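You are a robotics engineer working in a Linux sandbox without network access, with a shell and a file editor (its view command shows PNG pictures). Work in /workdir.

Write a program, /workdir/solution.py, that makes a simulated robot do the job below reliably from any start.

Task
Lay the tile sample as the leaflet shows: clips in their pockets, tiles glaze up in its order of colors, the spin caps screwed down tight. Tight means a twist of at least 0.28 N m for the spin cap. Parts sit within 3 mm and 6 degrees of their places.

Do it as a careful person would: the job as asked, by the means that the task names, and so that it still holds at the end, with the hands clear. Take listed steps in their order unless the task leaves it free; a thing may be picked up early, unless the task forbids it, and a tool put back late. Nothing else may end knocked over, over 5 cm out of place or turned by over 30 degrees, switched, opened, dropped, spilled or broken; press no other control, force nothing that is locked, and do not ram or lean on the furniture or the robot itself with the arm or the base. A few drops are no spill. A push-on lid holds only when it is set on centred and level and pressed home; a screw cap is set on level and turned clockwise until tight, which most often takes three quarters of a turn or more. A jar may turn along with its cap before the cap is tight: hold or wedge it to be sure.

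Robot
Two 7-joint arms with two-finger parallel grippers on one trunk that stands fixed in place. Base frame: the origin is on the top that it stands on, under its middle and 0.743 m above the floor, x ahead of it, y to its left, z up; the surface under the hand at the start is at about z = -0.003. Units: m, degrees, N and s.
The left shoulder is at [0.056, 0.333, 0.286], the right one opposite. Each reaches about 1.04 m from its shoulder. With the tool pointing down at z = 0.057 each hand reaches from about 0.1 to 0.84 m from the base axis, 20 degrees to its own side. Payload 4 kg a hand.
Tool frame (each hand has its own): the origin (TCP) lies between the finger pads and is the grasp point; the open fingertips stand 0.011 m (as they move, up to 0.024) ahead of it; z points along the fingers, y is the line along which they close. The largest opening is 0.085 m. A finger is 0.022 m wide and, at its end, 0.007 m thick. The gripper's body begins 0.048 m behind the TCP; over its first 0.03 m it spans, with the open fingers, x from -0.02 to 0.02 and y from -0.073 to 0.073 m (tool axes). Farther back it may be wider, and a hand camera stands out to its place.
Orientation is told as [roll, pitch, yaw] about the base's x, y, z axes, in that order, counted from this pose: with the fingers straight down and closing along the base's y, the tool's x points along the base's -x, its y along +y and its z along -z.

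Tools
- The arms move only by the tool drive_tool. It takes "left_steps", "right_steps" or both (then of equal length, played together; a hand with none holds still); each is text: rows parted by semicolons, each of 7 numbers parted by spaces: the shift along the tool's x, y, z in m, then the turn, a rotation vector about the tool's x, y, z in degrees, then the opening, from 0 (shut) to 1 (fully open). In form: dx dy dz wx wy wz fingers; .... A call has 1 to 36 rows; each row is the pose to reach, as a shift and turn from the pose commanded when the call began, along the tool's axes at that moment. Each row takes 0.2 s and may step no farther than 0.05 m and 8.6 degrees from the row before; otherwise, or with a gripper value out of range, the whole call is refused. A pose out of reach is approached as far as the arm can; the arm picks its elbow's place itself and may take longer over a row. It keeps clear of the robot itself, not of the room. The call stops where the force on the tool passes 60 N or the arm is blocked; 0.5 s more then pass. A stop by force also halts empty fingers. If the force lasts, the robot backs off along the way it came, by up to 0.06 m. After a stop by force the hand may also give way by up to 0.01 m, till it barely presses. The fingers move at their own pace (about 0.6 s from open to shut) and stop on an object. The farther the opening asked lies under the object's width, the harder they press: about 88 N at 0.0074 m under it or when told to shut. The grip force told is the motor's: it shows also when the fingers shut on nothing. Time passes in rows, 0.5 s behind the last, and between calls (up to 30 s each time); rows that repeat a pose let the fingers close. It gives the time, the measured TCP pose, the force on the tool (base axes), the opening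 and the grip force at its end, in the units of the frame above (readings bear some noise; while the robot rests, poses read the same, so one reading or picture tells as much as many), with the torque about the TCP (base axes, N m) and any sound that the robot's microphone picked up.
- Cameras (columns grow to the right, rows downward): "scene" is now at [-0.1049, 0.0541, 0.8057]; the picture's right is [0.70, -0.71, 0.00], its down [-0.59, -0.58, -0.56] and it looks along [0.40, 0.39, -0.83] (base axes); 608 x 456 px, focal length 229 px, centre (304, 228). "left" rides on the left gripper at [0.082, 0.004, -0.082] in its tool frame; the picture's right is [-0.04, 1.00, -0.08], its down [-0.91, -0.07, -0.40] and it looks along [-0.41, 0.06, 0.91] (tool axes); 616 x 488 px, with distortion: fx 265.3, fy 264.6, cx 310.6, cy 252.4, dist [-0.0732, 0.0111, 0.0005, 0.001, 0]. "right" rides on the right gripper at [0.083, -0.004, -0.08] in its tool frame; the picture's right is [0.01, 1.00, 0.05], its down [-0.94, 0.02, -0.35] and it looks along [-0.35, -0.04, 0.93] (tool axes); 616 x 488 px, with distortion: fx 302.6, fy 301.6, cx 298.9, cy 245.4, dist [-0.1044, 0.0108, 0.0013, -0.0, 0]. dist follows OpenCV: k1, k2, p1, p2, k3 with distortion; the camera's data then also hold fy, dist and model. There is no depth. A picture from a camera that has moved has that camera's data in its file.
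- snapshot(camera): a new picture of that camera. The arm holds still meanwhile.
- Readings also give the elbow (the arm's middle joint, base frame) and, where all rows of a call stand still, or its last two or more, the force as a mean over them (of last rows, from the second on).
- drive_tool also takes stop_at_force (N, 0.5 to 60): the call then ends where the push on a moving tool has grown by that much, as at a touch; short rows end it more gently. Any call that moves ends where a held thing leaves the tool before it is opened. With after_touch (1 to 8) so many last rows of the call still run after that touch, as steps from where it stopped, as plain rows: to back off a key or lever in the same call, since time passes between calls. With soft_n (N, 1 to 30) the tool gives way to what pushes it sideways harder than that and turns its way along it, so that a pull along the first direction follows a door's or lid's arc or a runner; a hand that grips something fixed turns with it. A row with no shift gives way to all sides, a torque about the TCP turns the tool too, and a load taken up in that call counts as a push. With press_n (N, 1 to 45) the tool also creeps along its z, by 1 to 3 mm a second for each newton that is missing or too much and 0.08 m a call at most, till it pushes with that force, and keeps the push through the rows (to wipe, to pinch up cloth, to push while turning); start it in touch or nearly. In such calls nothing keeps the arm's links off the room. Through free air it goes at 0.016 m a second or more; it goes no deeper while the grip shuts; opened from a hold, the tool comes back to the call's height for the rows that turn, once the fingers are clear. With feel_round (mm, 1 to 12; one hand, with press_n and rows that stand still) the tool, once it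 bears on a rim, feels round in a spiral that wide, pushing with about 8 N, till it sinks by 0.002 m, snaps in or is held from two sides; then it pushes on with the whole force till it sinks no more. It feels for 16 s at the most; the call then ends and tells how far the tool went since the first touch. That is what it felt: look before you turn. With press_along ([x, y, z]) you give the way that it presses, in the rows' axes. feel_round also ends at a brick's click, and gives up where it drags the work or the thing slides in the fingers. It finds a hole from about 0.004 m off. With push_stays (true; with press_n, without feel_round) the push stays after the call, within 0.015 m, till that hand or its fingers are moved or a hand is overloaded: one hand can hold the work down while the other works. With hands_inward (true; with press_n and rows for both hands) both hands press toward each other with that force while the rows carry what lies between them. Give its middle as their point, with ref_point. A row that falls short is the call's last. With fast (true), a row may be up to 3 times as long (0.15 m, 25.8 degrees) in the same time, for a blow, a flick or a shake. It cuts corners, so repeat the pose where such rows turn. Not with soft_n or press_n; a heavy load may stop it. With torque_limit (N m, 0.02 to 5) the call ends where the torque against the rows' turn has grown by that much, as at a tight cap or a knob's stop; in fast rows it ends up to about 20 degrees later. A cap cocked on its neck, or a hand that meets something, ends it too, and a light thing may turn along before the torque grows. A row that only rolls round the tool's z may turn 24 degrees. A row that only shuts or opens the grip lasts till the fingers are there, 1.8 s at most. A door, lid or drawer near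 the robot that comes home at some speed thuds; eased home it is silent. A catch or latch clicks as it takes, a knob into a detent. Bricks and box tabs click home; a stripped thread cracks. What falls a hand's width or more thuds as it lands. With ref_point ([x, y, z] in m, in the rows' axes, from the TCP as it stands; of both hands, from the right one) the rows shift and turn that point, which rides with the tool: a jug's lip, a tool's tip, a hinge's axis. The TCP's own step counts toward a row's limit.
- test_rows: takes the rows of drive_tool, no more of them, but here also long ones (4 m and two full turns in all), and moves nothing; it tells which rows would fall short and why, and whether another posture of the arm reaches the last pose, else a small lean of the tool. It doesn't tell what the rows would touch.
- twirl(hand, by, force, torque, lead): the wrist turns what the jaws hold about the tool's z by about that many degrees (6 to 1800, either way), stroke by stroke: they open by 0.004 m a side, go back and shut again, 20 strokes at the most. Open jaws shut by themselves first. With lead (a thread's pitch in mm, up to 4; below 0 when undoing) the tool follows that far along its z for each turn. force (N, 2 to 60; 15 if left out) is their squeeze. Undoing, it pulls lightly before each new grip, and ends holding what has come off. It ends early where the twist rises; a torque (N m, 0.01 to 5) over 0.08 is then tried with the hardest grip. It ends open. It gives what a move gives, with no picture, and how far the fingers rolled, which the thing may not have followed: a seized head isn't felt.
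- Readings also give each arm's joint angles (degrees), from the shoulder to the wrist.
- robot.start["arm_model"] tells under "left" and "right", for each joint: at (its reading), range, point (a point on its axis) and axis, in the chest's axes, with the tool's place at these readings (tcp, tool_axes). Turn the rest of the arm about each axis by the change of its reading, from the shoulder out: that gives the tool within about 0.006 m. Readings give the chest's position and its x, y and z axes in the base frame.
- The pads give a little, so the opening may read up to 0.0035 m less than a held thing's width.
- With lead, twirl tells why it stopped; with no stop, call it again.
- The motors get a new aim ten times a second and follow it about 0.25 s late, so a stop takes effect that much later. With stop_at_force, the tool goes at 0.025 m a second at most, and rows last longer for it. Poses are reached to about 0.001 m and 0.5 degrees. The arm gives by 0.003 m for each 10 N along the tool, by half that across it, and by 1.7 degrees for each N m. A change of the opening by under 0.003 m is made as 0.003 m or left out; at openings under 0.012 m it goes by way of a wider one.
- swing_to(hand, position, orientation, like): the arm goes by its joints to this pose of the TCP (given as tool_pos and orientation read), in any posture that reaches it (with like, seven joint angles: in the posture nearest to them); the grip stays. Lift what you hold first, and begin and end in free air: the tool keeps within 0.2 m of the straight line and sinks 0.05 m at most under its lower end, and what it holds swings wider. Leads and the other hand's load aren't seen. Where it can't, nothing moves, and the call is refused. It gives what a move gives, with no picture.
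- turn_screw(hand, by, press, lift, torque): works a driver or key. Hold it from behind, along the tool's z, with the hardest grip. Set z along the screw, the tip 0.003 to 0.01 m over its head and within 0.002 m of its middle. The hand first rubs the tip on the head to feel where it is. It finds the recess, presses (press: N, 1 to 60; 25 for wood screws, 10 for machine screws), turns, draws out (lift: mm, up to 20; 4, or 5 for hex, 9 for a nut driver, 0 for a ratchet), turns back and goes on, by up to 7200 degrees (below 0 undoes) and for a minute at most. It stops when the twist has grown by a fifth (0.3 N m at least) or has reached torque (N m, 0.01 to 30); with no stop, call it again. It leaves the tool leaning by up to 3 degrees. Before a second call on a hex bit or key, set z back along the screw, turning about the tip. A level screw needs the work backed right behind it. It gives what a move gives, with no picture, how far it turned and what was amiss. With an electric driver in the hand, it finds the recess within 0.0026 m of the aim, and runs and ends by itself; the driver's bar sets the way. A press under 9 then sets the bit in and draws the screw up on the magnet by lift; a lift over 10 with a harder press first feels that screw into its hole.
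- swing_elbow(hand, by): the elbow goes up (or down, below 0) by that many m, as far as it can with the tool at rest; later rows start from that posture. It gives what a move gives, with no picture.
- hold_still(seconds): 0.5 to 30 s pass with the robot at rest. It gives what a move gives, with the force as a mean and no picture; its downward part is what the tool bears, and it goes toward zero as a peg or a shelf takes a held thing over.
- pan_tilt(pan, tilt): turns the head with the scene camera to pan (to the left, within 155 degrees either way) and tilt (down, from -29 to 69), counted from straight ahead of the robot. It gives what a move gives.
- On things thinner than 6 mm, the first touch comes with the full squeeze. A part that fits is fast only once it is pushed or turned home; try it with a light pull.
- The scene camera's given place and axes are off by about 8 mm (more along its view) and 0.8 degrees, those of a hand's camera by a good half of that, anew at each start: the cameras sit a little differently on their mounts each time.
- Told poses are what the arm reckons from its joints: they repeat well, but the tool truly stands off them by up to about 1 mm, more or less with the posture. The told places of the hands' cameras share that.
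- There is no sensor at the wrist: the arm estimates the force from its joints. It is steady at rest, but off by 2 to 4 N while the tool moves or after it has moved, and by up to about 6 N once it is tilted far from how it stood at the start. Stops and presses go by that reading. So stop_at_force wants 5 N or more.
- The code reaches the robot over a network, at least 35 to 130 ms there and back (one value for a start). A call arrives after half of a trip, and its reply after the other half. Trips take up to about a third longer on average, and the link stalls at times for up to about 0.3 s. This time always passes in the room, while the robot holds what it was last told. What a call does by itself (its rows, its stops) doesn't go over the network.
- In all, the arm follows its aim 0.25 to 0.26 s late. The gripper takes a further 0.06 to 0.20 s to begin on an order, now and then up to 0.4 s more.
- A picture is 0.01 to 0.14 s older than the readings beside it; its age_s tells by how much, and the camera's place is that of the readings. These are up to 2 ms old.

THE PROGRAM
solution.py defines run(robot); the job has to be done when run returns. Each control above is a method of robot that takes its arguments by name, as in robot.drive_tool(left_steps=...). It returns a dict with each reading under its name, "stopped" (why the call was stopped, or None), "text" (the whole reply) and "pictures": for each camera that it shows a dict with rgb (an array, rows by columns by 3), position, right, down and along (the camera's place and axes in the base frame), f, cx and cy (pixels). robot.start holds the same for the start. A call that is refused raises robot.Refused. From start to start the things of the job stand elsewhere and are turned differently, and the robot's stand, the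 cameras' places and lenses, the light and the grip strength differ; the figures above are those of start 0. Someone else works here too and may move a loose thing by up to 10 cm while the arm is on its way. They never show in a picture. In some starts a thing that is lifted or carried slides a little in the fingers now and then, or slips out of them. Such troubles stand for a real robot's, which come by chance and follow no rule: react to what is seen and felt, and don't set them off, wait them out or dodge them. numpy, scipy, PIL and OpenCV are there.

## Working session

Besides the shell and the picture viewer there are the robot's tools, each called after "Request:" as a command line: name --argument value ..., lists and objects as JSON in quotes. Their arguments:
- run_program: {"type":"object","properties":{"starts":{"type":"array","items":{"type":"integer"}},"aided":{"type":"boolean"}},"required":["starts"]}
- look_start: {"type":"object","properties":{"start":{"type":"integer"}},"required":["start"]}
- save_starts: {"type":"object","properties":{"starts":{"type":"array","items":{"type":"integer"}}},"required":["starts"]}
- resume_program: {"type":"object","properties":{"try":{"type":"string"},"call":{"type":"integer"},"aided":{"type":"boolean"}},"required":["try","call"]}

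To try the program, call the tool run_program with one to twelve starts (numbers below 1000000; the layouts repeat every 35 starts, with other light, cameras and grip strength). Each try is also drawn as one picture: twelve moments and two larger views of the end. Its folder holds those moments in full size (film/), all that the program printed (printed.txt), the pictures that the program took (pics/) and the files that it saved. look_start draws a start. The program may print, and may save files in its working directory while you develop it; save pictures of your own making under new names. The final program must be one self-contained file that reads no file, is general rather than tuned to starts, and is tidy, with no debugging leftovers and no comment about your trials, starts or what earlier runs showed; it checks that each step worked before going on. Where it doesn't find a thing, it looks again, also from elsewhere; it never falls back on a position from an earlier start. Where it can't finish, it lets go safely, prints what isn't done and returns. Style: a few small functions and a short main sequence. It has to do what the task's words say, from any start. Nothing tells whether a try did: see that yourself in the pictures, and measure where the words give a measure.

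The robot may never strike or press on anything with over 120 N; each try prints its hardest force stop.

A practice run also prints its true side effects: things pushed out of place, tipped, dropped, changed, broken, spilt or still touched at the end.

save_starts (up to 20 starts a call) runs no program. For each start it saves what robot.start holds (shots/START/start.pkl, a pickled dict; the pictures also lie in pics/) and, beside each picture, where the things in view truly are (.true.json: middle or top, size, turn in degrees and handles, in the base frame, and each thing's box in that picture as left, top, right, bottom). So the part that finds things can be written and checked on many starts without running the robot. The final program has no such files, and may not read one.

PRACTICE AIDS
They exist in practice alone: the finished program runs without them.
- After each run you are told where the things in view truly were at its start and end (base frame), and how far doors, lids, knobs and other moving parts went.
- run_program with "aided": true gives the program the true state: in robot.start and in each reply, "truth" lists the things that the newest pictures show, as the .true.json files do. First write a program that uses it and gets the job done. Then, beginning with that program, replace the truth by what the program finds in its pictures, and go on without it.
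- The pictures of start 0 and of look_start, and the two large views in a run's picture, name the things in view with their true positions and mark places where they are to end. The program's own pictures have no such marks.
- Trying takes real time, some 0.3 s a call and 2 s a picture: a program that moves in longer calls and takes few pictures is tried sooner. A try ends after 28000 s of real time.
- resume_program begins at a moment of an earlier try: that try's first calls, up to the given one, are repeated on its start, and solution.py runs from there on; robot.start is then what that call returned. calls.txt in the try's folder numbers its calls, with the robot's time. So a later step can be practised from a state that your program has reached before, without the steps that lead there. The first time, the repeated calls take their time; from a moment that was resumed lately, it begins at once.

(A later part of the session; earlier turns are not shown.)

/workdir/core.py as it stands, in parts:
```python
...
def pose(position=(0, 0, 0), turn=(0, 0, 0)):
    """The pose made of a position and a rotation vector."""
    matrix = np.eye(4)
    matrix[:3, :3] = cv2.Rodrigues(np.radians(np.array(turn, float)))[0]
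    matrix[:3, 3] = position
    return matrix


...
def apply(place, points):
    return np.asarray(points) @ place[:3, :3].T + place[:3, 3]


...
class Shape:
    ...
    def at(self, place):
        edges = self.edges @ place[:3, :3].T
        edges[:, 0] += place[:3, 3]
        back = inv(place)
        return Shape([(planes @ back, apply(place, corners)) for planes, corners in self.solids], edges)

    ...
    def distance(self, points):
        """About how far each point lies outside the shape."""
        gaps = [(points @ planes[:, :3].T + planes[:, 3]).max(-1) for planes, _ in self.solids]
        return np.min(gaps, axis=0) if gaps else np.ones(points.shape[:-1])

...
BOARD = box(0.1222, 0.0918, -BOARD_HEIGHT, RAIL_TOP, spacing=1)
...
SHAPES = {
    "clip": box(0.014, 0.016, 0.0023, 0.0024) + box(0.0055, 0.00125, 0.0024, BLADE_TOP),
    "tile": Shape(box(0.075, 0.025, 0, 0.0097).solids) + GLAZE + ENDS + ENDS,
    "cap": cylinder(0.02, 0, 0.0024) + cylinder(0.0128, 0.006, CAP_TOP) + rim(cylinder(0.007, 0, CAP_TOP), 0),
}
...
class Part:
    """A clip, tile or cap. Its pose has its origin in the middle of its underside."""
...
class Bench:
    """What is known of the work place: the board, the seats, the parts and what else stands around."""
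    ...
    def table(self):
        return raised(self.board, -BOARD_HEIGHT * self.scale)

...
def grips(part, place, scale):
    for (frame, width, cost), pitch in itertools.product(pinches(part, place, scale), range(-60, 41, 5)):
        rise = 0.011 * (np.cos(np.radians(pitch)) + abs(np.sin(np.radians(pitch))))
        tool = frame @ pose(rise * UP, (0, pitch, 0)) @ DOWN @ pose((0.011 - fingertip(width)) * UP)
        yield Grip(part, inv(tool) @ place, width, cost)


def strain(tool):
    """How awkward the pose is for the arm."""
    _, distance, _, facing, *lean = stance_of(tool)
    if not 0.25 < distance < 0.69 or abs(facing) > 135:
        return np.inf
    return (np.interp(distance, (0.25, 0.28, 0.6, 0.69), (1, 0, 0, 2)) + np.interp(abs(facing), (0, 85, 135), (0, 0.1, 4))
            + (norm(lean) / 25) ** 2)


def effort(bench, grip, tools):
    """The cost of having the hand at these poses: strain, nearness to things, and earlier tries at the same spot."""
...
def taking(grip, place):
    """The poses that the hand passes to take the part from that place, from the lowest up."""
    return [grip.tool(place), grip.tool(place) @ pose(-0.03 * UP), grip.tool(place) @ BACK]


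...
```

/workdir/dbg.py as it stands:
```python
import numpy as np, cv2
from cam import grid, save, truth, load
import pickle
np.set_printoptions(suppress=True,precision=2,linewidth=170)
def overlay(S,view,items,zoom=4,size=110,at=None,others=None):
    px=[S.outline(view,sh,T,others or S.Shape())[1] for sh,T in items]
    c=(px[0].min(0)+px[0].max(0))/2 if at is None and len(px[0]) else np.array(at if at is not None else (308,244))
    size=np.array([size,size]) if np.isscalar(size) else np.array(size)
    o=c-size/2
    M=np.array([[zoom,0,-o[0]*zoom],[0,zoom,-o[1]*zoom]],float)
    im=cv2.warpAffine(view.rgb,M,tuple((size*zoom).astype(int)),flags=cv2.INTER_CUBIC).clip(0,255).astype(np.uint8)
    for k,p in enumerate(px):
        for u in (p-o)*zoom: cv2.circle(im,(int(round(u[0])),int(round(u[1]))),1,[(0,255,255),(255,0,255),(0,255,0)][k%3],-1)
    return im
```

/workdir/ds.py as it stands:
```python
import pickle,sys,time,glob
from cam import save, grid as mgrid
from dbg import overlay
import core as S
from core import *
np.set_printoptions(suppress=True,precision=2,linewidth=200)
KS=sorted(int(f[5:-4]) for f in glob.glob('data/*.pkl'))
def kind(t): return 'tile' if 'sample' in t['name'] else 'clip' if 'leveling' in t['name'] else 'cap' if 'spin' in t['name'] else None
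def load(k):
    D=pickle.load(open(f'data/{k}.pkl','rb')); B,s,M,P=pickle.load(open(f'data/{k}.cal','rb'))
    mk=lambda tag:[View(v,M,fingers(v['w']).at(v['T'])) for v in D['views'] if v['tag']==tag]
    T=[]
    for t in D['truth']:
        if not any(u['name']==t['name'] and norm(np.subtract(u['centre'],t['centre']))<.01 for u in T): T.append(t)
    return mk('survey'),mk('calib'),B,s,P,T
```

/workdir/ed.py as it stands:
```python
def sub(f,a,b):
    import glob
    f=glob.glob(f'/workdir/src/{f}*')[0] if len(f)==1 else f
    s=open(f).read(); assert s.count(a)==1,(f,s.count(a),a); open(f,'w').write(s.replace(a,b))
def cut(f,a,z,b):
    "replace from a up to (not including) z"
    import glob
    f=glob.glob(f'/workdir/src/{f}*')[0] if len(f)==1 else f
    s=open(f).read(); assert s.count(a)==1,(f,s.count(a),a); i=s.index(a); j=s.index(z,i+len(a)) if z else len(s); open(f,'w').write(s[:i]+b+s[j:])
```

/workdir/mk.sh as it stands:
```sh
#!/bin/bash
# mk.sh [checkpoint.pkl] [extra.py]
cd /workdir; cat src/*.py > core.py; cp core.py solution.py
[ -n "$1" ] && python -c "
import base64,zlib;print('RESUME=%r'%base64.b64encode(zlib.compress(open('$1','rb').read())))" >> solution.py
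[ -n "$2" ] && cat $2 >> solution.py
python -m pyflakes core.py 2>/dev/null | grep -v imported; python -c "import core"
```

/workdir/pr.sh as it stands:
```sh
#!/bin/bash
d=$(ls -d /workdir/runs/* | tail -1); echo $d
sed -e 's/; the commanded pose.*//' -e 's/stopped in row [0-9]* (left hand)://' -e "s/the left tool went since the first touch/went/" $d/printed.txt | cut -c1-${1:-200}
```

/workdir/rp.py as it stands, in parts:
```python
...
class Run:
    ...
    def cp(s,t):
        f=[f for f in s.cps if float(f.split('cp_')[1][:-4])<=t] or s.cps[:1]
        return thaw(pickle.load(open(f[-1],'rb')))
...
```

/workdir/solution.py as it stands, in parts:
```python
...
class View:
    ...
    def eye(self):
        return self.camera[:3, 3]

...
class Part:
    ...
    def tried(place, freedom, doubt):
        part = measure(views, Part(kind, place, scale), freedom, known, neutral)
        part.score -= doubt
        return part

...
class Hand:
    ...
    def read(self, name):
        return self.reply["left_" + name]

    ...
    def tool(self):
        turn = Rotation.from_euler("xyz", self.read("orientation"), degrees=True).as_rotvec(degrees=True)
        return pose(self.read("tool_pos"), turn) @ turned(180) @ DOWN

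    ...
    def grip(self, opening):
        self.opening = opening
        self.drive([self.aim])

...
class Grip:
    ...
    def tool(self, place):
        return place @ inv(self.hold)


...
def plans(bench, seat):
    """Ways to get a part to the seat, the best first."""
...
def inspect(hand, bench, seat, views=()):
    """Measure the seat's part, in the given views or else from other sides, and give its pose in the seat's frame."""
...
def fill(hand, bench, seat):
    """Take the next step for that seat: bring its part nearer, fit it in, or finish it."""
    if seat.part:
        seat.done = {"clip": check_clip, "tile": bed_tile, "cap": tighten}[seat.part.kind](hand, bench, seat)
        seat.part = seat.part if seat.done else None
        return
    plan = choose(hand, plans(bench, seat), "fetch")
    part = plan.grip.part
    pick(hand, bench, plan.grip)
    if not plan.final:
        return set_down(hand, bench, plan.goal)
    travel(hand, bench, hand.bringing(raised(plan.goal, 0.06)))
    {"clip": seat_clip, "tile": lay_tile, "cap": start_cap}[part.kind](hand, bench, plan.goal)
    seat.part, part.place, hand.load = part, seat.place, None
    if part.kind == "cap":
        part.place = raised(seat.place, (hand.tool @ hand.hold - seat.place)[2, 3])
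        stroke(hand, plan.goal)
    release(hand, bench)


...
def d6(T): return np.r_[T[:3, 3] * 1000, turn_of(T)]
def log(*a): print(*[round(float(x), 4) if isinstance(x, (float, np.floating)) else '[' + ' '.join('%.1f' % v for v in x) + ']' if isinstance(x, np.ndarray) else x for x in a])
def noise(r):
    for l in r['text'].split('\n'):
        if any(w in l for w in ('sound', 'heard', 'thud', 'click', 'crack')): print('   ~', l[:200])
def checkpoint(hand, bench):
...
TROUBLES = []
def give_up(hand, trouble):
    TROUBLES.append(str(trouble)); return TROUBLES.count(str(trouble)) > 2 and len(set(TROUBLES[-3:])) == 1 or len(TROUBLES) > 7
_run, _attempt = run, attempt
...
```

Request:
run_program --starts '[37,38,39,41,42,45,47,48]' --aided true

```text
start 37: the program crashed; ended at 210 s after 190 calls; force stops 0; side effects: none; picture: runs/026_start37/film.png
truly, at the start (base frame, m): green sample tile middle [0.534, 0.27, 0.001], turned -160.0 degrees; white sample tile middle [0.149, 0.264, 0.001], turned 74.0 degrees; orange sample tile middle [0.279, 0.287, 0.001], turned 65.0 degrees; blue sample tile middle [0.4, 0.2, 0.001], turned -104.0 degrees; leveling clip middle [0.203, 0.0, 0.017], turned 119.0 degrees; leveling clip middle [0.181, -0.11, 0.017], turned 23.0 degrees; leveling clip middle [0.454, -0.232, 0.017], turned 105.0 degrees; spin cap middle [0.337, -0.137, 0.008], turned 58.0 degrees; spin cap middle [0.137, -0.042, 0.008], turned -13.0 degrees; spin cap middle [0.298, -0.277, 0.008], turned 63.0 degrees; tile leaflet middle [0.63, -0.017, 0.125], turned -95.0 degrees; gooseneck spout middle [0.436, -0.402, 0.103], turned 175.0 degrees; soap pump middle [0.33, -0.425, 0.041], turned -165.0 degrees; blue valve cartridge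 middle [0.266, -0.44, 0.035], turned -95.0 degrees; red valve cartridge middle [0.207, -0.435, 0.035], turned -95.0 degrees
truly, at the end (base frame, m): green sample tile middle [0.534, 0.27, 0.001], turned -160.0 degrees; white sample tile middle [0.149, 0.264, 0.001], turned 74.0 degrees; orange sample tile middle [0.279, 0.287, 0.001], turned 65.0 degrees; blue sample tile middle [0.4, 0.2, 0.001], turned -104.0 degrees; leveling clip middle [0.203, 0.0, 0.017], turned 119.0 degrees; leveling clip middle [0.181, -0.11, 0.017], turned 23.0 degrees; leveling clip middle [0.454, -0.232, 0.017], turned 105.0 degrees; spin cap middle [0.337, -0.137, 0.008], turned 58.0 degrees; spin cap middle [0.137, -0.042, 0.008], turned -13.0 degrees; spin cap middle [0.298, -0.277, 0.008], turned 63.0 degrees; tile leaflet middle [0.63, -0.017, 0.125], turned -95.0 degrees; bonnet nut middle [0.198, -0.582, 0.004], turned -98.0 degrees; gooseneck spout middle [0.436, -0.402, 0.103], turned 175.0 degrees; soap pump middle [0.33, -0.425, 0.041], turned -165.0 degrees; red valve cartridge middle [0.207, -0.435, 0.035], turned -95.0 degrees; blue valve cartridge middle [0.266, -0.44, 0.035], turned -95.0 degrees
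let go 0.0853 0.0 [-1.3, 0.7, 0.0] [560.4 385.2 399.9] 22.4
scene 0.8184 [362.0 12.0 12.0]
calibrated 1.0 [363.1 8.0 10.2 -0.0 -0.0 -5.2] 0.9342
  probe -0.8 [-80.0 -0.0 0.0]
calibrated 1.0 [362.9 8.0 9.4 -0.0 -0.0 -5.2] 0.9344
['green', 'white', 'orange', 'blue']
parts or 1.00 bl 1.00 gr 1.00 wh 1.00 cl 0.79 cl 0.77 cl 0.76 ca 0.98 ca 0.96 ca 0.93
PLAN fetch clip final 0.0 0.1 w 0.0023 pitch 0 [-66.5 359.8 36.5 4.3 0.0 -0.0] [-39.1 458.9 56.2 -56.2 0.0 -0.0] 179.4 real 299
Traceback (most recent call last):
  File "solution.py", line 1401, in run
    _run(robot)
    ~~~~^^^^^^^
  File "solution.py", line 1342, in run
    attempt(robot, hand, bench, spread)
    ~~~~~~~^^^^^^^^^^^^^^^^^^^^^^^^^^^^
  File "solution.py", line 1332, in attempt
    fill(hand, bench, seat)
    ~~~~^^^^^^^^^^^^^^^^^^^
  File "solution.py", line 1292, in fill
    plan = choose(hand, plans(bench, seat), "fetch")
  File "solution.py", line 1081, in choose
    bench.tried += [leg[0] for leg in legs[1:]]
    ^^^^^
NameError: name 'bench' is not defined. Did you mean: 'Bench'?

start 38: the program crashed; ended at 228 s after 191 calls; force stops 0; side effects: none; picture: runs/026_start38/film.png
truly, at the start (base frame, m): green sample tile middle [0.309, 0.639, 0.001], turned -101.0 degrees; white sample tile middle [0.417, 0.589, 0.001], turned -76.0 degrees; orange sample tile middle [0.145, 0.566, 0.001], turned 0.0 degrees; blue sample tile middle [0.05, 0.452, 0.001], turned 9.0 degrees; leveling clip middle [0.116, 0.263, 0.02], turned -164.0 degrees; leveling clip middle [0.189, 0.213, 0.02], turned 90.0 degrees; leveling clip middle [0.182, 0.305, 0.02], turned -155.0 degrees; spin cap middle [0.307, 0.151, 0.01], turned 142.0 degrees; spin cap middle [0.317, 0.211, 0.01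], turned 120.0 degrees; spin cap middle [0.463, 0.143, 0.01], turned 59.0 degrees; gooseneck spout middle [0.473, -0.004, 0.103], turned -175.0 degrees; soap pump middle [0.374, -0.045, 0.041], turned -155.0 degrees; blue valve cartridge middle [0.314, -0.072, 0.035], turned -85.0 degrees; red valve cartridge middle [0.254, -0.078, 0.035], turned -85.0 degrees; tile leaflet middle [0.601, 0.393, 0.135], turned -85.0 degrees; bonnet nut middle [0.226, -0.188, 0.004], turned -59.0 degrees
truly, at the end (base frame, m): green sample tile middle [0.309, 0.639, 0.001], turned -101.0 degrees; white sample tile middle [0.417, 0.589, 0.001], turned -76.0 degrees; orange sample tile middle [0.145, 0.566, 0.001], turned 0.0 degrees; blue sample tile middle [0.05, 0.452, 0.001], turned 9.0 degrees; leveling clip middle [0.116, 0.263, 0.02], turned -164.0 degrees; leveling clip middle [0.189, 0.213, 0.02], turned 90.0 degrees; leveling clip middle [0.182, 0.305, 0.02], turned -155.0 degrees; spin cap middle [0.307, 0.151, 0.01], turned 142.0 degrees; spin cap middle [0.317, 0.211, 0.01], turned 120.0 degrees; spin cap middle [0.463, 0.143, 0.01], turned 59.0 degrees; tile leaflet middle [0.601, 0.393, 0.135], turned -85.0 degrees; spout ring middle [0.318, -0.614, 0.006], turned -85.0 degrees; gooseneck spout middle [0.473, -0.004, 0.103], turned -175.0 degrees; trim bell middle [0.408, -0.606, 0.013], turned -85.0 degrees
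let go 0.0851 0.1 [-0.1, -0.2, -0.1] [377.2 559.7 400.6] 21.7
scene 0.7688 [342.0 380.0 12.0]
calibrated 1.0 [327.7 386.6 13.5 0.0 0.0 5.2] 1.0468
  probe -2.3 [20.0 -0.0 -0.0]
calibrated 1.0 [327.6 386.3 11.2 0.0 0.0 5.2] 1.0466
['green', 'white', 'orange', 'blue']
parts or 1.00 gr 1.00 wh 1.00 bl 1.00 cl 0.83 cl 0.82 cl 0.82 ca 0.95 ca 0.95 ca 0.90
PLAN fetch clip final 1.3 2.4 w 0.0026 pitch 20 [-60.0 261.1 41.0 -29.4 9.8 17.4] [34.5 376.0 62.0 60.7 -17.4 9.8] 197.7 real 308
Traceback (most recent call last):
  File "solution.py", line 1401, in run
    _run(robot)
    ~~~~^^^^^^^
  File "solution.py", line 1342, in run
    attempt(robot, hand, bench, spread)
    ~~~~~~~^^^^^^^^^^^^^^^^^^^^^^^^^^^^
  File "solution.py", line 1332, in attempt
    fill(hand, bench, seat)
    ~~~~^^^^^^^^^^^^^^^^^^^
  File "solution.py", line 1292, in fill
    plan = choose(hand, plans(bench, seat), "fetch")
  File "solution.py", line 1081, in choose
    bench.tried += [leg[0] for leg in legs[1:]]
    ^^^^^
NameError: name 'bench' is not defined. Did you mean: 'Bench'?

start 39: the program crashed; ended at 221 s after 190 calls; force stops 0; side effects: none; picture: runs/026_start39/film.png
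truly, at the start (base frame, m): green sample tile middle [0.117, 0.241, 0.003], turned -3.0 degrees; white sample tile middle [0.271, 0.312, 0.003], turned -81.0 degrees; orange sample tile middle [0.363, 0.307, 0.003], turned -94.0 degrees; blue sample tile middle [0.434, 0.277, 0.003], turned 85.0 degrees; leveling clip middle [0.188, -0.172, 0.022], turned 124.0 degrees; leveling clip middle [0.33, -0.229, 0.022], turned -111.0 degrees; leveling clip middle [0.139, 0.045, 0.022], turned 63.0 degrees; spin cap middle [0.446, -0.16, 0.011], turned 123.0 degrees; spin cap middle [0.434, -0.069, 0.011], turned 6.0 degrees; spin cap middle [0.252, -0.174, 0.011], turned -128.0 degrees; tile leaflet middle [0.592, 0.078, 0.137], turned -87.0 degrees; gooseneck spout middle [0.455, -0.331, 0.105], turned -177.0 degrees; soap pump middle [0.354, -0.369, 0.043], turned -157.0 degrees; blue valve cartridge middle [0.293, -0.393, 0.037], turned -87.0 degrees
truly, at the end (base frame, m): green sample tile middle [0.117, 0.241, 0.003], turned -3.0 degrees; white sample tile middle [0.271, 0.312, 0.003], turned -81.0 degrees; orange sample tile middle [0.363, 0.307, 0.003], turned -94.0 degrees; blue sample tile middle [0.434, 0.277, 0.003], turned 85.0 degrees; leveling clip middle [0.188, -0.172, 0.022], turned 124.0 degrees; leveling clip middle [0.33, -0.229, 0.022], turned -111.0 degrees; leveling clip middle [0.139, 0.045, 0.022], turned 63.0 degrees; spin cap middle [0.446, -0.16, 0.011], turned 123.0 degrees; spin cap middle [0.434, -0.069, 0.011], turned 6.0 degrees; spin cap middle [0.252, -0.174, 0.011], turned -128.0 degrees; tile leaflet middle [0.592, 0.078, 0.137], turned -87.0 degrees; bonnet nut middle [0.221, -0.542, 0.006], turned -51.0 degrees; gooseneck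 spout middle [0.455, -0.331, 0.105], turned -177.0 degrees; red valve cartridge middle [0.233, -0.397, 0.037], turned -87.0 degrees; blue valve cartridge middle [0.293, -0.393, 0.037], turned -87.0 degrees
let go 0.0851 0.0 [0.7, -0.1, -0.2] [524.2 339.8 399.9] 22.4
scene 0.9197 [314.0 56.0 12.0]
calibrated 1.0 [324.4 63.8 12.2 -0.0 -0.0 3.0] 1.0417
  probe 0.6 [-80.0 -0.0 0.0]
calibrated 0.9986 [324.2 63.7 12.8 -0.0 0.0 3.0] 1.0405
['green', 'white', 'orange', 'blue']
parts wh 1.00 or 1.00 bl 1.00 gr 0.95 cl 0.81 cl 0.78 cl 0.73 ca 0.96 ca 0.93 ca 0.92
PLAN fetch clip final 0.0 0.1 w 0.0026 pitch 0 [-75.7 518.0 40.2 19.9 0.0 -0.0] [-34.9 387.5 61.2 -52.1 -0.0 -0.0] 190.3 real 323
Traceback (most recent call last):
  File "solution.py", line 1401, in run
    _run(robot)
    ~~~~^^^^^^^
  File "solution.py", line 1342, in run
    attempt(robot, hand, bench, spread)
    ~~~~~~~^^^^^^^^^^^^^^^^^^^^^^^^^^^^
  File "solution.py", line 1332, in attempt
    fill(hand, bench, seat)
    ~~~~^^^^^^^^^^^^^^^^^^^
  File "solution.py", line 1292, in fill
    plan = choose(hand, plans(bench, seat), "fetch")
  File "solution.py", line 1081, in choose
    bench.tried += [leg[0] for leg in legs[1:]]
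    ^^^^^
NameError: name 'bench' is not defined. Did you mean: 'Bench'?

start 41: the program crashed; ended at 205 s after 192 calls; force stops 0; side effects: none; picture: runs/026_start41/film.png
truly, at the start (base frame, m): green sample tile middle [0.103, 0.061, 0.004], turned 71.0 degrees; white sample tile middle [0.372, 0.157, 0.004], turned -99.0 degrees; orange sample tile middle [0.262, 0.192, 0.004], turned 178.0 degrees; blue sample tile middle [0.466, 0.234, 0.004], turned 76.0 degrees; leveling clip middle [0.258, -0.142, 0.021], turned 129.0 degrees; leveling clip middle [0.354, -0.174, 0.021], turned 42.0 degrees; leveling clip middle [0.291, -0.207, 0.021], turned 136.0 degrees; spin cap middle [0.04, -0.192, 0.011], turned -113.0 degrees; spin cap middle [0.188, -0.161, 0.011], turned 97.0 degrees; spin cap middle [0.401, -0.241, 0.011], turned 51.0 degrees; gooseneck spout middle [0.394, -0.414, 0.107], turned 175.0 degrees; soap pump middle [0.289, -0.439, 0.044], turned -165.0 degrees; tile leaflet middle [0.584, -0.027, 0.133], turned -95.0 degrees; blue valve cartridge middle [0.225, -0.455, 0.038], turned -95.0 degrees; red valve cartridge middle [0.166, -0.45, 0.038], turned -95.0 degrees
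truly, at the end (base frame, m): green sample tile middle [0.103, 0.061, 0.004], turned 71.0 degrees; white sample tile middle [0.372, 0.157, 0.004], turned -99.0 degrees; orange sample tile middle [0.262, 0.192, 0.004], turned 178.0 degrees; blue sample tile middle [0.466, 0.234, 0.004], turned 76.0 degrees; leveling clip middle [0.258, -0.142, 0.021], turned 129.0 degrees; leveling clip middle [0.354, -0.174, 0.021], turned 42.0 degrees; leveling clip middle [0.291, -0.207, 0.021], turned 136.0 degrees; spin cap middle [0.04, -0.192, 0.011], turned -113.0 degrees; spin cap middle [0.188, -0.161, 0.011], turned 97.0 degrees; spin cap middle [0.401, -0.241, 0.011], turned 51.0 degrees; tile leaflet middle [0.584, -0.027, 0.133], turned -95.0 degrees; gooseneck spout middle [0.394, -0.414, 0.107], turned 175.0 degrees; soap pump middle [0.289, -0.439, 0.044], turned -165.0 degrees; bonnet nut middle [0.136, -0.576, 0.007], turned -52.0 degrees; blue valve cartridge middle [0.225, -0.455, 0.038], turned -95.0 degrees; red valve cartridge middle [0.166, -0.45, 0.038], turned -95.0 degrees
let go 0.085 0.1 [-0.4, 1.5, -0.9] [440.2 129.1 399.7] 22.4
scene 0.9392 [310.0 -8.0 12.0]
calibrated 1.0 [315.9 -5.8 12.3 -0.0 -0.0 -4.6] 0.9407
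  probe 0.8 [60.0 -0.0 -0.0]
calibrated 1.0 [316.0 -5.7 13.1 0.0 0.0 -4.6] 0.94
['green', 'white', 'orange', 'blue']
parts gr 1.00 or 1.00 wh 1.00 bl 1.00 cl 0.76 cl 0.75 cl 0.75 ca 0.95 ca 0.94 ca 0.89
PLAN fetch clip final 0.0 0.1 w 0.0024 pitch 0 [-67.3 512.0 40.2 16.5 0.0 -0.0] [-44.3 432.5 59.9 -50.2 0.0 0.0] 174.7 real 304
Traceback (most recent call last):
  File "solution.py", line 1401, in run
    _run(robot)
    ~~~~^^^^^^^
  File "solution.py", line 1342, in run
    attempt(robot, hand, bench, spread)
    ~~~~~~~^^^^^^^^^^^^^^^^^^^^^^^^^^^^
  File "solution.py", line 1332, in attempt
    fill(hand, bench, seat)
    ~~~~^^^^^^^^^^^^^^^^^^^
  File "solution.py", line 1292, in fill
    plan = choose(hand, plans(bench, seat), "fetch")
  File "solution.py", line 1081, in choose
    bench.tried += [leg[0] for leg in legs[1:]]
    ^^^^^
NameError: name 'bench' is not defined. Did you mean: 'Bench'?

start 42: the program crashed; ended at 198 s after 190 calls; force stops 0; side effects: none; picture: runs/026_start42/film.png
truly, at the start (base frame, m): green sample tile middle [0.342, 0.318, 0.0], turned -92.0 degrees; white sample tile middle [0.13, 0.172, 0.0], turned 33.0 degrees; orange sample tile middle [0.52, 0.243, 0.0], turned -108.0 degrees; blue sample tile middle [0.425, 0.268, 0.0], turned -92.0 degrees; leveling clip middle [0.229, -0.184, 0.016], turned 179.0 degrees; leveling clip middle [0.224, 0.029, 0.016], turned 27.0 degrees; leveling clip middle [0.357, -0.186, 0.016], turned -68.0 degrees; spin cap middle [0.076, -0.131, 0.007], turned 49.0 degrees; spin cap middle [0.283, -0.056, 0.007], turned 162.0 degrees; spin cap middle [0.252, -0.098, 0.007], turned -172.0 degrees; tile leaflet middle [0.641, -0.007, 0.121], turned -97.0 degrees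; gooseneck spout middle [0.426, -0.372, 0.103], turned 173.0 degrees; soap pump middle [0.32, -0.392, 0.04], turned -167.0 degrees; blue valve cartridge middle [0.256, -0.407, 0.034], turned -97.0 degrees
truly, at the end (base frame, m): green sample tile middle [0.342, 0.318, 0.0], turned -92.0 degrees; white sample tile middle [0.13, 0.172, 0.0], turned 33.0 degrees; orange sample tile middle [0.52, 0.243, 0.0], turned -108.0 degrees; blue sample tile middle [0.425, 0.268, 0.0], turned -92.0 degrees; leveling clip middle [0.229, -0.184, 0.016], turned 179.0 degrees; leveling clip middle [0.224, 0.029, 0.016], turned 27.0 degrees; leveling clip middle [0.357, -0.186, 0.016], turned -68.0 degrees; spin cap middle [0.076, -0.131, 0.007], turned 49.0 degrees; spin cap middle [0.283, -0.056, 0.007], turned 162.0 degrees; spin cap middle [0.252, -0.098, 0.007], turned -172.0 degrees; tile leaflet middle [0.641, -0.007, 0.121], turned -97.0 degrees; bonnet nut middle [0.136, -0.506, 0.003], turned -39.0 degrees; gooseneck spout middle [0.426, -0.372, 0.103], turned 173.0 degrees; soap pump middle [0.32, -0.392, 0.04], turned -167.0 degrees; red valve cartridge middle [0.196, -0.4, 0.034], turned -97.0 degrees; blue valve cartridge middle [0.256, -0.407, 0.034], turned -97.0 degrees
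let go 0.0853 0.0 [0.7, 0.1, 0.6] [422.3 180.2 399.4] 22.3
scene 0.8644 [362.0 40.0 12.0]
calibrated 1.0 [362.2 39.0 9.1 -0.0 0.0 -6.6] 0.9223
  probe -0.9 [-40.0 -0.0 0.0]
calibrated 0.9997 [362.4 39.4 8.2 0.0 0.0 -6.6] 0.9231
['green', 'white', 'orange', 'blue']
parts bl 1.00 or 1.00 wh 1.00 gr 1.00 cl 0.81 cl 0.80 cl 0.78 ca 0.95 ca 0.92 ca 0.90
PLAN fetch clip final 0.1 0.2 w 0.0023 pitch 0 [-71.8 541.0 35.3 70.4 0.0 0.0] [-36.1 440.7 54.8 -60.4 0.0 0.0] 168.2 real 284
Traceback (most recent call last):
  File "solution.py", line 1401, in run
    _run(robot)
    ~~~~^^^^^^^
  File "solution.py", line 1342, in run
    attempt(robot, hand, bench, spread)
    ~~~~~~~^^^^^^^^^^^^^^^^^^^^^^^^^^^^
  File "solution.py", line 1332, in attempt
    fill(hand, bench, seat)
    ~~~~^^^^^^^^^^^^^^^^^^^
  File "solution.py", line 1292, in fill
    plan = choose(hand, plans(bench, seat), "fetch")
  File "solution.py", line 1081, in choose
    bench.tried += [leg[0] for leg in legs[1:]]
    ^^^^^
NameError: name 'bench' is not defined. Did you mean: 'Bench'?

start 45: the program crashed; ended at 210 s after 190 calls; force stops 0; side effects: none; picture: runs/026_start45/film.png
truly, at the start (base frame, m): green sample tile middle [0.393, 0.268, -0.002], turned 97.0 degrees; white sample tile middle [0.46, 0.283, -0.002], turned -83.0 degrees; orange sample tile middle [0.3, 0.321, -0.002], turned 72.0 degrees; blue sample tile middle [0.112, 0.238, -0.002], turned -172.0 degrees; leveling clip middle [0.216, -0.067, 0.015], turned -172.0 degrees; leveling clip middle [0.321, -0.134, 0.015], turned -153.0 degrees; leveling clip middle [0.202, -0.155, 0.015], turned 27.0 degrees; spin cap middle [0.16, 0.082, 0.006], turned -157.0 degrees; spin cap middle [0.306,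 -0.223, 0.006], turned 24.0 degrees; spin cap middle [0.389, -0.186, 0.006], turned -118.0 degrees; gooseneck spout middle [0.506, -0.297, 0.101], turned -174.0 degrees; soap pump middle [0.408, -0.341, 0.038], turned -154.0 degrees; tile leaflet middle [0.621, 0.135, 0.12], turned -83.0 degrees; blue valve cartridge middle [0.348, -0.369, 0.032], turned -84.0 degrees; red valve cartridge middle [0.289, -0.376, 0.032], turned -84.0 degrees
truly, at the end (base frame, m): green sample tile middle [0.393, 0.268, -0.002], turned 97.0 degrees; white sample tile middle [0.46, 0.283, -0.002], turned -83.0 degrees; orange sample tile middle [0.3, 0.321, -0.002], turned 72.0 degrees; blue sample tile middle [0.112, 0.238, -0.002], turned -172.0 degrees; leveling clip middle [0.216, -0.067, 0.015], turned -172.0 degrees; leveling clip middle [0.321, -0.134, 0.015], turned -153.0 degrees; leveling clip middle [0.202, -0.155, 0.015], turned 27.0 degrees; spin cap middle [0.16, 0.082, 0.006], turned -157.0 degrees; spin cap middle [0.306, -0.223, 0.006], turned 24.0 degrees; spin cap middle [0.389, -0.186, 0.006], turned -118.0 degrees; tile leaflet middle [0.621, 0.135, 0.12], turned -83.0 degrees; gooseneck spout middle [0.506, -0.297, 0.101], turned -174.0 degrees; bonnet nut middle [0.342, -0.5, 0.001], turned -114.0 degrees
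let go 0.0853 0.1 [-0.2, -0.1, 0.7] [404.8 218.4 399.8] 22.4
scene 0.9029 [330.0 88.0 12.0]
calibrated 1.0 [352.9 90.0 6.0 0.0 0.0 6.4] 0.9435
  probe 1.1 [60.0 -0.0 -0.0]
calibrated 1.0 [353.0 89.7 7.1 -0.0 0.0 6.3] 0.9423
['green', 'white', 'orange', 'blue']
parts or 1.00 gr 1.00 wh 1.00 bl 0.95 cl 0.77 cl 0.75 cl 0.75 ca 0.98 ca 0.94 ca 0.91
PLAN fetch clip final 0.1 0.2 w 0.0024 pitch 0 [-68.5 425.9 34.2 75.6 0.0 0.0] [-30.2 392.3 54.0 -53.5 -0.0 -0.0] 179.6 real 294
Traceback (most recent call last):
  File "solution.py", line 1401, in run
    _run(robot)
    ~~~~^^^^^^^
  File "solution.py", line 1342, in run
    attempt(robot, hand, bench, spread)
    ~~~~~~~^^^^^^^^^^^^^^^^^^^^^^^^^^^^
  File "solution.py", line 1332, in attempt
    fill(hand, bench, seat)
    ~~~~^^^^^^^^^^^^^^^^^^^
  File "solution.py", line 1292, in fill
    plan = choose(hand, plans(bench, seat), "fetch")
  File "solution.py", line 1081, in choose
    bench.tried += [leg[0] for leg in legs[1:]]
    ^^^^^
NameError: name 'bench' is not defined. Did you mean: 'Bench'?

start 47: the program crashed; ended at 238 s after 190 calls; force stops 0; side effects: none; picture: runs/026_start47/film.png
truly, at the start (base frame, m): green sample tile middle [0.29, 0.301, 0.004], turned -80.0 degrees; white sample tile middle [0.092, 0.189, 0.004], turned 11.0 degrees; orange sample tile middle [0.461, 0.259, 0.004], turned -96.0 degrees; blue sample tile middle [0.384, 0.254, 0.004], turned -98.0 degrees; leveling clip middle [0.117, -0.171, 0.022], turned -5.0 degrees; leveling clip middle [0.15, 0.001, 0.022], turned 7.0 degrees; leveling clip middle [0.143, 0.058, 0.022], turned -31.0 degrees; spin cap middle [0.433, -0.165, 0.012], turned -121.0 degrees; spin cap middle [0.223, -0.102, 0.012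], turned -154.0 degrees; spin cap middle [0.406, -0.234, 0.012], turned -101.0 degrees; tile leaflet middle [0.605, 0.02, 0.136], turned -92.0 degrees; gooseneck spout middle [0.431, -0.375, 0.106], turned 178.0 degrees; soap pump middle [0.327, -0.404, 0.044], turned -162.0 degrees; blue valve cartridge middle [0.264, -0.422, 0.038], turned -92.0 degrees
truly, at the end (base frame, m): green sample tile middle [0.29, 0.301, 0.004], turned -80.0 degrees; white sample tile middle [0.092, 0.189, 0.004], turned 11.0 degrees; orange sample tile middle [0.461, 0.259, 0.004], turned -96.0 degrees; blue sample tile middle [0.384, 0.254, 0.004], turned -98.0 degrees; leveling clip middle [0.117, -0.171, 0.022], turned -5.0 degrees; leveling clip middle [0.15, 0.001, 0.022], turned 7.0 degrees; leveling clip middle [0.143, 0.058, 0.022], turned -31.0 degrees; spin cap middle [0.433, -0.165, 0.012], turned -121.0 degrees; spin cap middle [0.223, -0.102, 0.012], turned -154.0 degrees; spin cap middle [0.406, -0.234, 0.012], turned -101.0 degrees; tile leaflet middle [0.605, 0.02, 0.136], turned -92.0 degrees; bonnet nut middle [0.184, -0.49, 0.007], turned -105.0 degrees; gooseneck spout middle [0.431, -0.375, 0.106], turned 178.0 degrees; red valve cartridge middle [0.204, -0.42, 0.038], turned -92.0 degrees; soap pump middle [0.327, -0.404, 0.044], turned -162.0 degrees; blue valve cartridge middle [0.264, -0.422, 0.038], turned -92.0 degrees
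let go 0.0852 0.0 [0.2, 2.1, -2.6] [509.3 365.4 399.6] 22.7
scene 0.9019 [334.0 24.0 12.0]
calibrated 1.0 [336.8 29.2 11.6 -0.0 -0.0 -2.2] 1.0086
  probe 1.2 [60.0 -0.0 -0.0]
calibrated 0.9972 [336.8 29.5 12.8 0.0 -0.0 -2.2] 1.0079
['green', 'white', 'orange', 'blue']
parts or 1.00 bl 1.00 gr 1.00 wh 0.99 cl 0.80 cl 0.79 cl 0.78 ca 0.96 ca 0.95 ca 0.91
PLAN fetch clip final 0.1 0.2 w 0.0025 pitch 0 [-83.6 504.7 40.1 78.1 0.0 0.0] [-38.3 423.4 60.7 -53.9 0.0 -0.0] 207.8 real 302
Traceback (most recent call last):
  File "solution.py", line 1401, in run
    _run(robot)
    ~~~~^^^^^^^
  File "solution.py", line 1342, in run
    attempt(robot, hand, bench, spread)
    ~~~~~~~^^^^^^^^^^^^^^^^^^^^^^^^^^^^
  File "solution.py", line 1332, in attempt
    fill(hand, bench, seat)
    ~~~~^^^^^^^^^^^^^^^^^^^
  File "solution.py", line 1292, in fill
    plan = choose(hand, plans(bench, seat), "fetch")
  File "solution.py", line 1081, in choose
    bench.tried += [leg[0] for leg in legs[1:]]
    ^^^^^
NameError: name 'bench' is not defined. Did you mean: 'Bench'?

start 48: the program crashed; ended at 206 s after 191 calls; force stops 0; side effects: none; picture: runs/026_start48/film.png
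truly, at the start (base frame, m): green sample tile middle [0.227, 0.318, -0.003], turned -41.0 degrees; white sample tile middle [0.376, 0.241, -0.003], turned -98.0 degrees; orange sample tile middle [0.459, 0.231, -0.003], turned -103.0 degrees; blue sample tile middle [0.085, 0.116, -0.003], turned 139.0 degrees; leveling clip middle [0.425, -0.159, 0.015], turned 130.0 degrees; leveling clip middle [0.177, -0.023, 0.015], turned 163.0 degrees; leveling clip middle [0.138, -0.218, 0.015], turned 16.0 degrees; spin cap middle [0.183, -0.142, 0.005], turned 57.0 degrees; spin cap middle [0.301, -0.174, 0.005], turned 10.0 degrees; spin cap middle [0.109, -0.121, 0.005], turned 47.0 degrees; gooseneck spout middle [0.393, -0.382, 0.099], turned 174.0 degrees; tile leaflet middle [0.595, -0.027, 0.131], turned -97.0 degrees; soap pump middle [0.288, -0.404, 0.037], turned -166.0 degrees; blue valve cartridge middle [0.223, -0.418, 0.031], turned -96.0 degrees
truly, at the end (base frame, m): green sample tile middle [0.227, 0.318, -0.003], turned -41.0 degrees; white sample tile middle [0.376, 0.241, -0.003], turned -98.0 degrees; orange sample tile middle [0.459, 0.231, -0.003], turned -103.0 degrees; blue sample tile middle [0.085, 0.116, -0.003], turned 139.0 degrees; leveling clip middle [0.425, -0.159, 0.015], turned 130.0 degrees; leveling clip middle [0.177, -0.023, 0.015], turned 163.0 degrees; leveling clip middle [0.138, -0.218, 0.015], turned 16.0 degrees; spin cap middle [0.183, -0.142, 0.005], turned 57.0 degrees; spin cap middle [0.301, -0.174, 0.005], turned 10.0 degrees; spin cap middle [0.109, -0.121, 0.005], turned 47.0 degrees; tile leaflet middle [0.595, -0.027, 0.131], turned -97.0 degrees; gooseneck spout middle [0.393, -0.382, 0.099], turned 174.0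 degrees; bonnet nut middle [0.195, -0.557, 0.0], turned -47.0 degrees; soap pump middle [0.288, -0.404, 0.037], turned -166.0 degrees; blue valve cartridge middle [0.223, -0.418, 0.031], turned -96.0 degrees; red valve cartridge middle [0.164, -0.412, 0.031], turned -96.0 degrees
let go 0.0853 0.1 [-0.4, -0.1, -1.0] [410.7 206.3 399.9] 22.5
scene 0.8511 [318.0 16.0 12.0]
calibrated 1.0 [327.0 28.0 4.3 0.0 -0.0 -6.1] 0.9895
  probe 2.1 [-40.0 -0.0 0.0]
calibrated 1.0 [327.1 27.8 6.4 -0.0 -0.0 -6.2] 0.9877
['green', 'white', 'orange', 'blue']
parts wh 1.00 or 1.00 gr 0.98 bl 0.96 cl 0.81 cl 0.80 cl 0.80 ca 0.98 ca 0.97 ca 0.97
PLAN fetch clip final 0.1 0.2 w 0.0025 pitch 0 [-71.7 372.0 33.7 55.0 0.0 -0.0] [-39.6 420.7 54.0 -56.6 -0.0 -0.0] 176.1 real 309
Traceback (most recent call last):
  File "solution.py", line 1401, in run
    _run(robot)
    ~~~~^^^^^^^
  File "solution.py", line 1342, in run
    attempt(robot, hand, bench, spread)
    ~~~~~~~^^^^^^^^^^^^^^^^^^^^^^^^^^^^
  File "solution.py", line 1332, in attempt
    fill(hand, bench, seat)
    ~~~~^^^^^^^^^^^^^^^^^^^
  File "solution.py", line 1292, in fill
    plan = choose(hand, plans(bench, seat), "fetch")
  File "solution.py", line 1081, in choose
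    bench.tried += [leg[0] for leg in legs[1:]]
    ^^^^^
NameError: name 'bench' is not defined. Did you mean: 'Bench'?
```

```bash
cd /workdir && cat > lint.py <<'E'
import sys,dis,builtins,ast,types,runpy
f=sys.argv[1]; src=open(f).read(); g=runpy.run_path(f); used=set()
def walk(c):
    for i in dis.get_instructions(c):
        if i.opname in('LOAD_GLOBAL','LOAD_NAME'):
            used.add(i.argval)
            if i.opname=='LOAD_GLOBAL' and i.argval not in g and not hasattr(builtins,i.argval): print('UNDEFINED',i.argval,'in',c.co_name)
    for k in c.co_consts:
        if isinstance(k,types.CodeType): walk(k)
walk(compile(src,f,'exec'))
un=[n for n in g if not n.startswith('__') and n not in used and n!='run']
if un: print('unused',un)
import inspect
T=ast.parse(src)
for n in ast.walk(T):
    if isinstance(n,ast.Call) and not any(isinstance(a,ast.Starred) for a in n.args):
        fn=None;extra=0
        if isinstance(n.func,ast.Name) and isinstance(g.get(n.func.id),(types.FunctionType,type)): fn=g[n.func.id]
        elif isinstance(n.func,ast.Attribute) and isinstance(n.func.value,ast.Name) and n.func.value.id in('hand','bench','view','grip'):
            fn=getattr(g[n.func.value.id.title()],n.func.attr,None); extra=1
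            if fn is None: print('NO METHOD',n.func.attr,n.lineno)
        if fn:
            try: inspect.signature(fn).bind(*[0]*(len(n.args)+extra),**{k.arg:0 for k in n.keywords if k.arg})
            except TypeError as e: print('CALL',ast.unparse(n)[:60],n.lineno,e)
            except ValueError: pass
E
sed -i 's/^python -m pyflakes.*/python lint.py solution.py/' mk.sh
cat > e2.py <<'E'
from ed import *
sub('h','            bench.tried += [leg[0] for leg in legs[1:]]\n','')
sub('i','''    part = plan.grip.part
''','''    part = plan.grip.part
    bench.tried.append(plan.grip.tool(part.place))
''')
sub('z',"for x in a])\n","for x in a], file=open('log.txt', 'a'))\n")
sub('z',"print('   ~', l[:200])","log('   ~', l[:200])")
sub('z',"    TROUBLES.append(str(trouble));","    log('TROUBLE', str(trouble)[:200], hand.reply['clock']); TROUBLES.append(str(trouble));")
E
python e2.py; ./mk.sh; sed -i 's/printed.txt/log.txt/' pr.sh
cat > t21.py <<'E'
from rp import *
for d in sys.argv[1:]:
  for d in sorted(glob.glob('runs/'+d+'*')):
    if not glob.glob(d+'/cp_*'): continue
    h,b=Run(d[5:]).cp(0); b.tried=[]; out=[]; t0=time.time()
    for seat in b.seats:
        for k in range(4):
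            P=plans(b,seat)
            if not P:
                p=[p for p in b.parts if p.name==seat.name and p not in b.laid][0]; out.append('%s NONE%s'%(seat.name[:2],d6(p.place))); break
            c,g,goal,fin=P[0]; p=g.part; T=g.tool(np.eye(4))
            out.append('%s%s %.1f/%.1f(%.0f)'%('' if fin else 'STAGE ',seat.name[:2],g.cost,c,-np.degrees(np.arcsin(T[2,0]))))
            if fin: break
            p.place=goal
        p.place=seat.place; seat.part=p
    print(d[14:],*out,'%.0fs'%(time.time()-t0),b.clutter.n)
E
python t21.py 026
```

```text
unused ['glob']
37 cl 0.0/0.1(0) cl 0.1/0.2(-0) cl 0.6/1.2(-15) gr 0.0/0.1(0) STAGE wh 3.7/8.0(30) wh 0.1/0.2(-0) or 1.1/1.8(15) bl 0.1/0.2(0) ca 0.0/0.1(0) ca 0.2/0.3(5) ca 0.2/0.5(-10) 23s 9639
38 cl 1.3/2.4(20) cl 1.7/4.0(30) cl 5.4/9.9(35) gr 0.0/0.2(-0) wh 0.1/0.2(0) or 0.4/1.6(15) bl 5.7/9.9(40) ca 0.0/0.1(0) ca 0.0/0.2(5) ca 1.0/1.9(15) 18s 2322
39 cl 0.0/0.1(-0) cl 0.2/0.3(-5) cl 3.2/3.5(10) gr 2.7/4.9(30) wh 1.4/2.4(20) or 0.1/0.3(5) bl 0.8/1.0(10) ca 0.0/0.1(0) ca 0.0/0.1(0) ca 0.0/0.2(-5) 18s 7244
41 cl 0.0/0.1(-0) cl 0.0/0.1(-0) cl 0.1/0.2(0) gr NONE[102.94  61.14  -0.72   0.     0.    71.4 ] wh 0.1/0.2(-0) or 0.3/0.4(5) bl 0.3/0.4(5) ca 0.0/0.1(-0) ca 0.1/0.2(0) ca 0.4/0.8(-10) 18s 7907
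42 cl 0.1/0.2(0) cl 0.0/0.2(-5) cl 0.1/0.3(5) gr 0.1/0.3(5) STAGE wh 3.9/9.0(35) wh 0.1/0.2(-0) or 0.1/0.2(-0) bl 0.1/0.2(0) ca 0.0/0.1(-0) ca 0.0/0.1(0) ca 0.0/0.2(-0) 26s 8131
45 cl 0.1/0.2(-0) cl 0.1/0.2(0) cl 0.1/0.3(5) gr 0.1/0.2(-0) wh 0.1/0.2(0) or 0.8/1.1(10) bl 3.0/6.0(35) ca 0.0/0.2(5) ca 0.1/0.2(-0) ca 0.0/0.2(-5) 19s 8605
47 cl 0.1/0.2(-0) cl 0.1/0.2(0) cl 0.2/0.5(10) gr 0.8/1.4(15) STAGE wh 3.3/8.2(35) wh 0.1/0.2(-0) or 0.1/0.2(-0) bl 0.1/0.2(0) ca 0.0/0.1(0) ca 0.0/0.2(-5) ca 1.3/1.7(-10) 26s 7787
48 cl 0.1/0.2(-0) cl 0.0/0.2(-5) cl 0.8/1.0(5) gr 1.0/2.1(20) wh 0.1/0.2(0) or 0.2/0.3(5) bl 2.6/2.9(10) ca 0.0/0.1(0) ca 0.0/0.1(-0) ca 0.0/0.1(0) 21s 8296
```

```bash
cd /workdir && python -c "
import pickle
s=pickle.load(open('shots/0/start.pkl','rb')); m=s['arm_model']['left']; print([j['range'] for j in (m['joints'] if 'joints' in m else m)])"; ls shots/0 shots/0/pics; cat > t22.py <<'E'
from ds import *
import json
rng=np.random.default_rng(0)
boards=[];offs={k:[] for k in SHAPES}
for k in range(40):
    T=[]
    for f in glob.glob(f'shots/{k}/pics/*.true.json'):
        J=json.load(open(f)); J=J['things'] if isinstance(J,dict) else J
        for t in J:
            if 'centre' in t and not any(u['name']==t['name'] and norm(np.subtract(u['centre'],t['centre']))<.01 for u in T): T.append(t)
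    L=[t for t in T if t['name']=='tile leaflet']
    if not L: continue
    B=pose(L[0]['centre'][:2]+[.011],(0,0,L[0]['yaw']+90))@pose((-.27,0,0)); boards.append(B)
    for t in T:
        if kind(t): offs[kind(t)].append(apply(inv(B),t['centre'])[:2])
print(len(boards),{k:len(v) for k,v in offs.items()})
cases=[]
for kd in SHAPES:
    n=0
    while n<1000:
        B=boards[rng.integers(len(boards))]; o=offs[kd][rng.integers(len(offs[kd]))]+rng.normal(0,.015,2)
        b=Bench(); b.board=B; p=Part(kd,b.table@pose((*o,0),(0,0,rng.uniform(0,360))),1); S_=apply(p.place,p.skin)
        if norm(S_[:,:2],axis=1).min()<.053 or min(norm(S_[:,:2]-(.06,y),axis=1).min() for y in(.33,-.33))<.058 or BOARD.at(B).distance(S_).min()<.008: continue
        n+=1
        if min(norm(p.place[:2,3]-c) for c in((0,0),(.06,.33),(.06,-.33)))<.17: cases.append((kd,B,p.place))
pickle.dump(cases,open('cases.pkl','wb')); print(len(cases))
E
python t22.py; cat > t23.py <<'E'
from ds import *
cases=pickle.load(open(sys.argv[1],'rb')); bad=[]; C={k:[] for k in SHAPES}
for kd,B,P in cases:
    b=Bench(); b.board=B; p=Part(kd,P,1); b.parts=[p]
    G=sorted(grips(p,P,1),key=lambda g:g.cost+strain(g.tool(P))); best=np.inf
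    for g in G:
        if g.cost+strain(g.tool(P))>=best or best<4: break
        best=min(best,g.cost+effort(b,g,taking(g,P)))
    C[kd].append(best)
    if best>9: bad.append((kd,B,P))
    if best==np.inf and len(sys.argv)>2: print(kd,d6(P)[[0,1,5]].round(),end=' ')
print()
for k,v in C.items(): print(k,np.histogram(np.minimum(v,99),[0,4,6,9,14,90,100])[0])
if sys.argv[1]=='cases.pkl': pickle.dump(bad,open('bad.pkl','wb'))
E
time python t23.py cases.pkl v
```

```text
shots/0:
pics
start.pkl

shots/0/pics:
000_left.json
000_left.png
000_left.true.json
000_right.json
000_right.png
000_right.true.json
000_scene.json
000_scene.png
000_scene.true.json
36 {'clip': 108, 'tile': 143, 'cap': 108}
562
tile [ 76. 127.  50.] tile [ 57.  94. 146.] tile [ 70. 133.  66.] tile [ 53. 171.  51.] tile [ 109.  115. -114.] tile [  69.  179. -124.] tile [ 49. 190.  77.] tile [ 42. 163.  63.] tile [101. 222.  62.] tile [ 35. 172.  55.] tile [ 54. 135.  63.] tile [85. 98. 89.] tile [ 76. 130.  85.] tile [130. 232.  51.] tile [ 134.  259. -120.] tile [  5. 138. -80.] tile [ 84. 193.  50.] tile [  82.  180. -129.] tile [  73.  161. -108.] 
clip [196  16   7   0   0   0]
tile [102  11   6   0   0  19]
cap [205   0   0   0   0   0]Traceback (most recent call last):
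  File "<string>", line 3, in <module>
    s=pickle.load(open('shots/0/start.pkl','rb')); m=s['arm_model']['left']; print([j['range'] for j in (m['joints'] if 'joints' in m else m)])
                                                                                    ~^^^^^^^^^
TypeError: string indices must be integers, not 'str'

real	0m19.623s
user	0m19.791s
sys	0m0.036s
```

```bash
cd /workdir && python -c "
import pickle
s=pickle.load(open('shots/0/start.pkl','rb')); m=s['arm_model']['left']; print(str(m)[:60]); print(m.get('range') or [(k,v['range']) for k,v in m.get('joints',m).items() if isinstance(v,dict)])"; python - <<'E'
from ed import *
sub('h','abs(facing) > 135','abs(facing) > 165')
sub('h','(0, 85, 135), (0, 0.1, 4)','(0, 85, 165), (0, 0.1, 7)')
sub('h','range(-60, 41, 5)','range(-65, 66, 5)')
E
./mk.sh; python t23.py bad.pkl v
```

```text
{'at': [-50.1, 5.9, 24.36, 98.18, -2.54, 76.46, -105.08], 'r
[[-175.0, 175.0], [-126.0, 126.0], [-175.0, 175.0], [2.0, 145.0], [-175.0, 175.0], [-117.0, 117.0], [-175.0, 175.0]]
unused ['glob']
tile [ 53. 171.  51.] tile [  69.  179. -124.] tile [ 49. 190.  77.] tile [ 42. 163.  63.] tile [101. 222.  62.] tile [ 35. 172.  55.] tile [85. 98. 89.] tile [ 76. 130.  85.] tile [ 84. 193.  50.] tile [  82.  180. -129.] tile [  73.  161. -108.] 
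clip [0 0 0 0 0 0]
tile [ 0  0  1  5  2 11]
cap [0 0 0 0 0 0]
```

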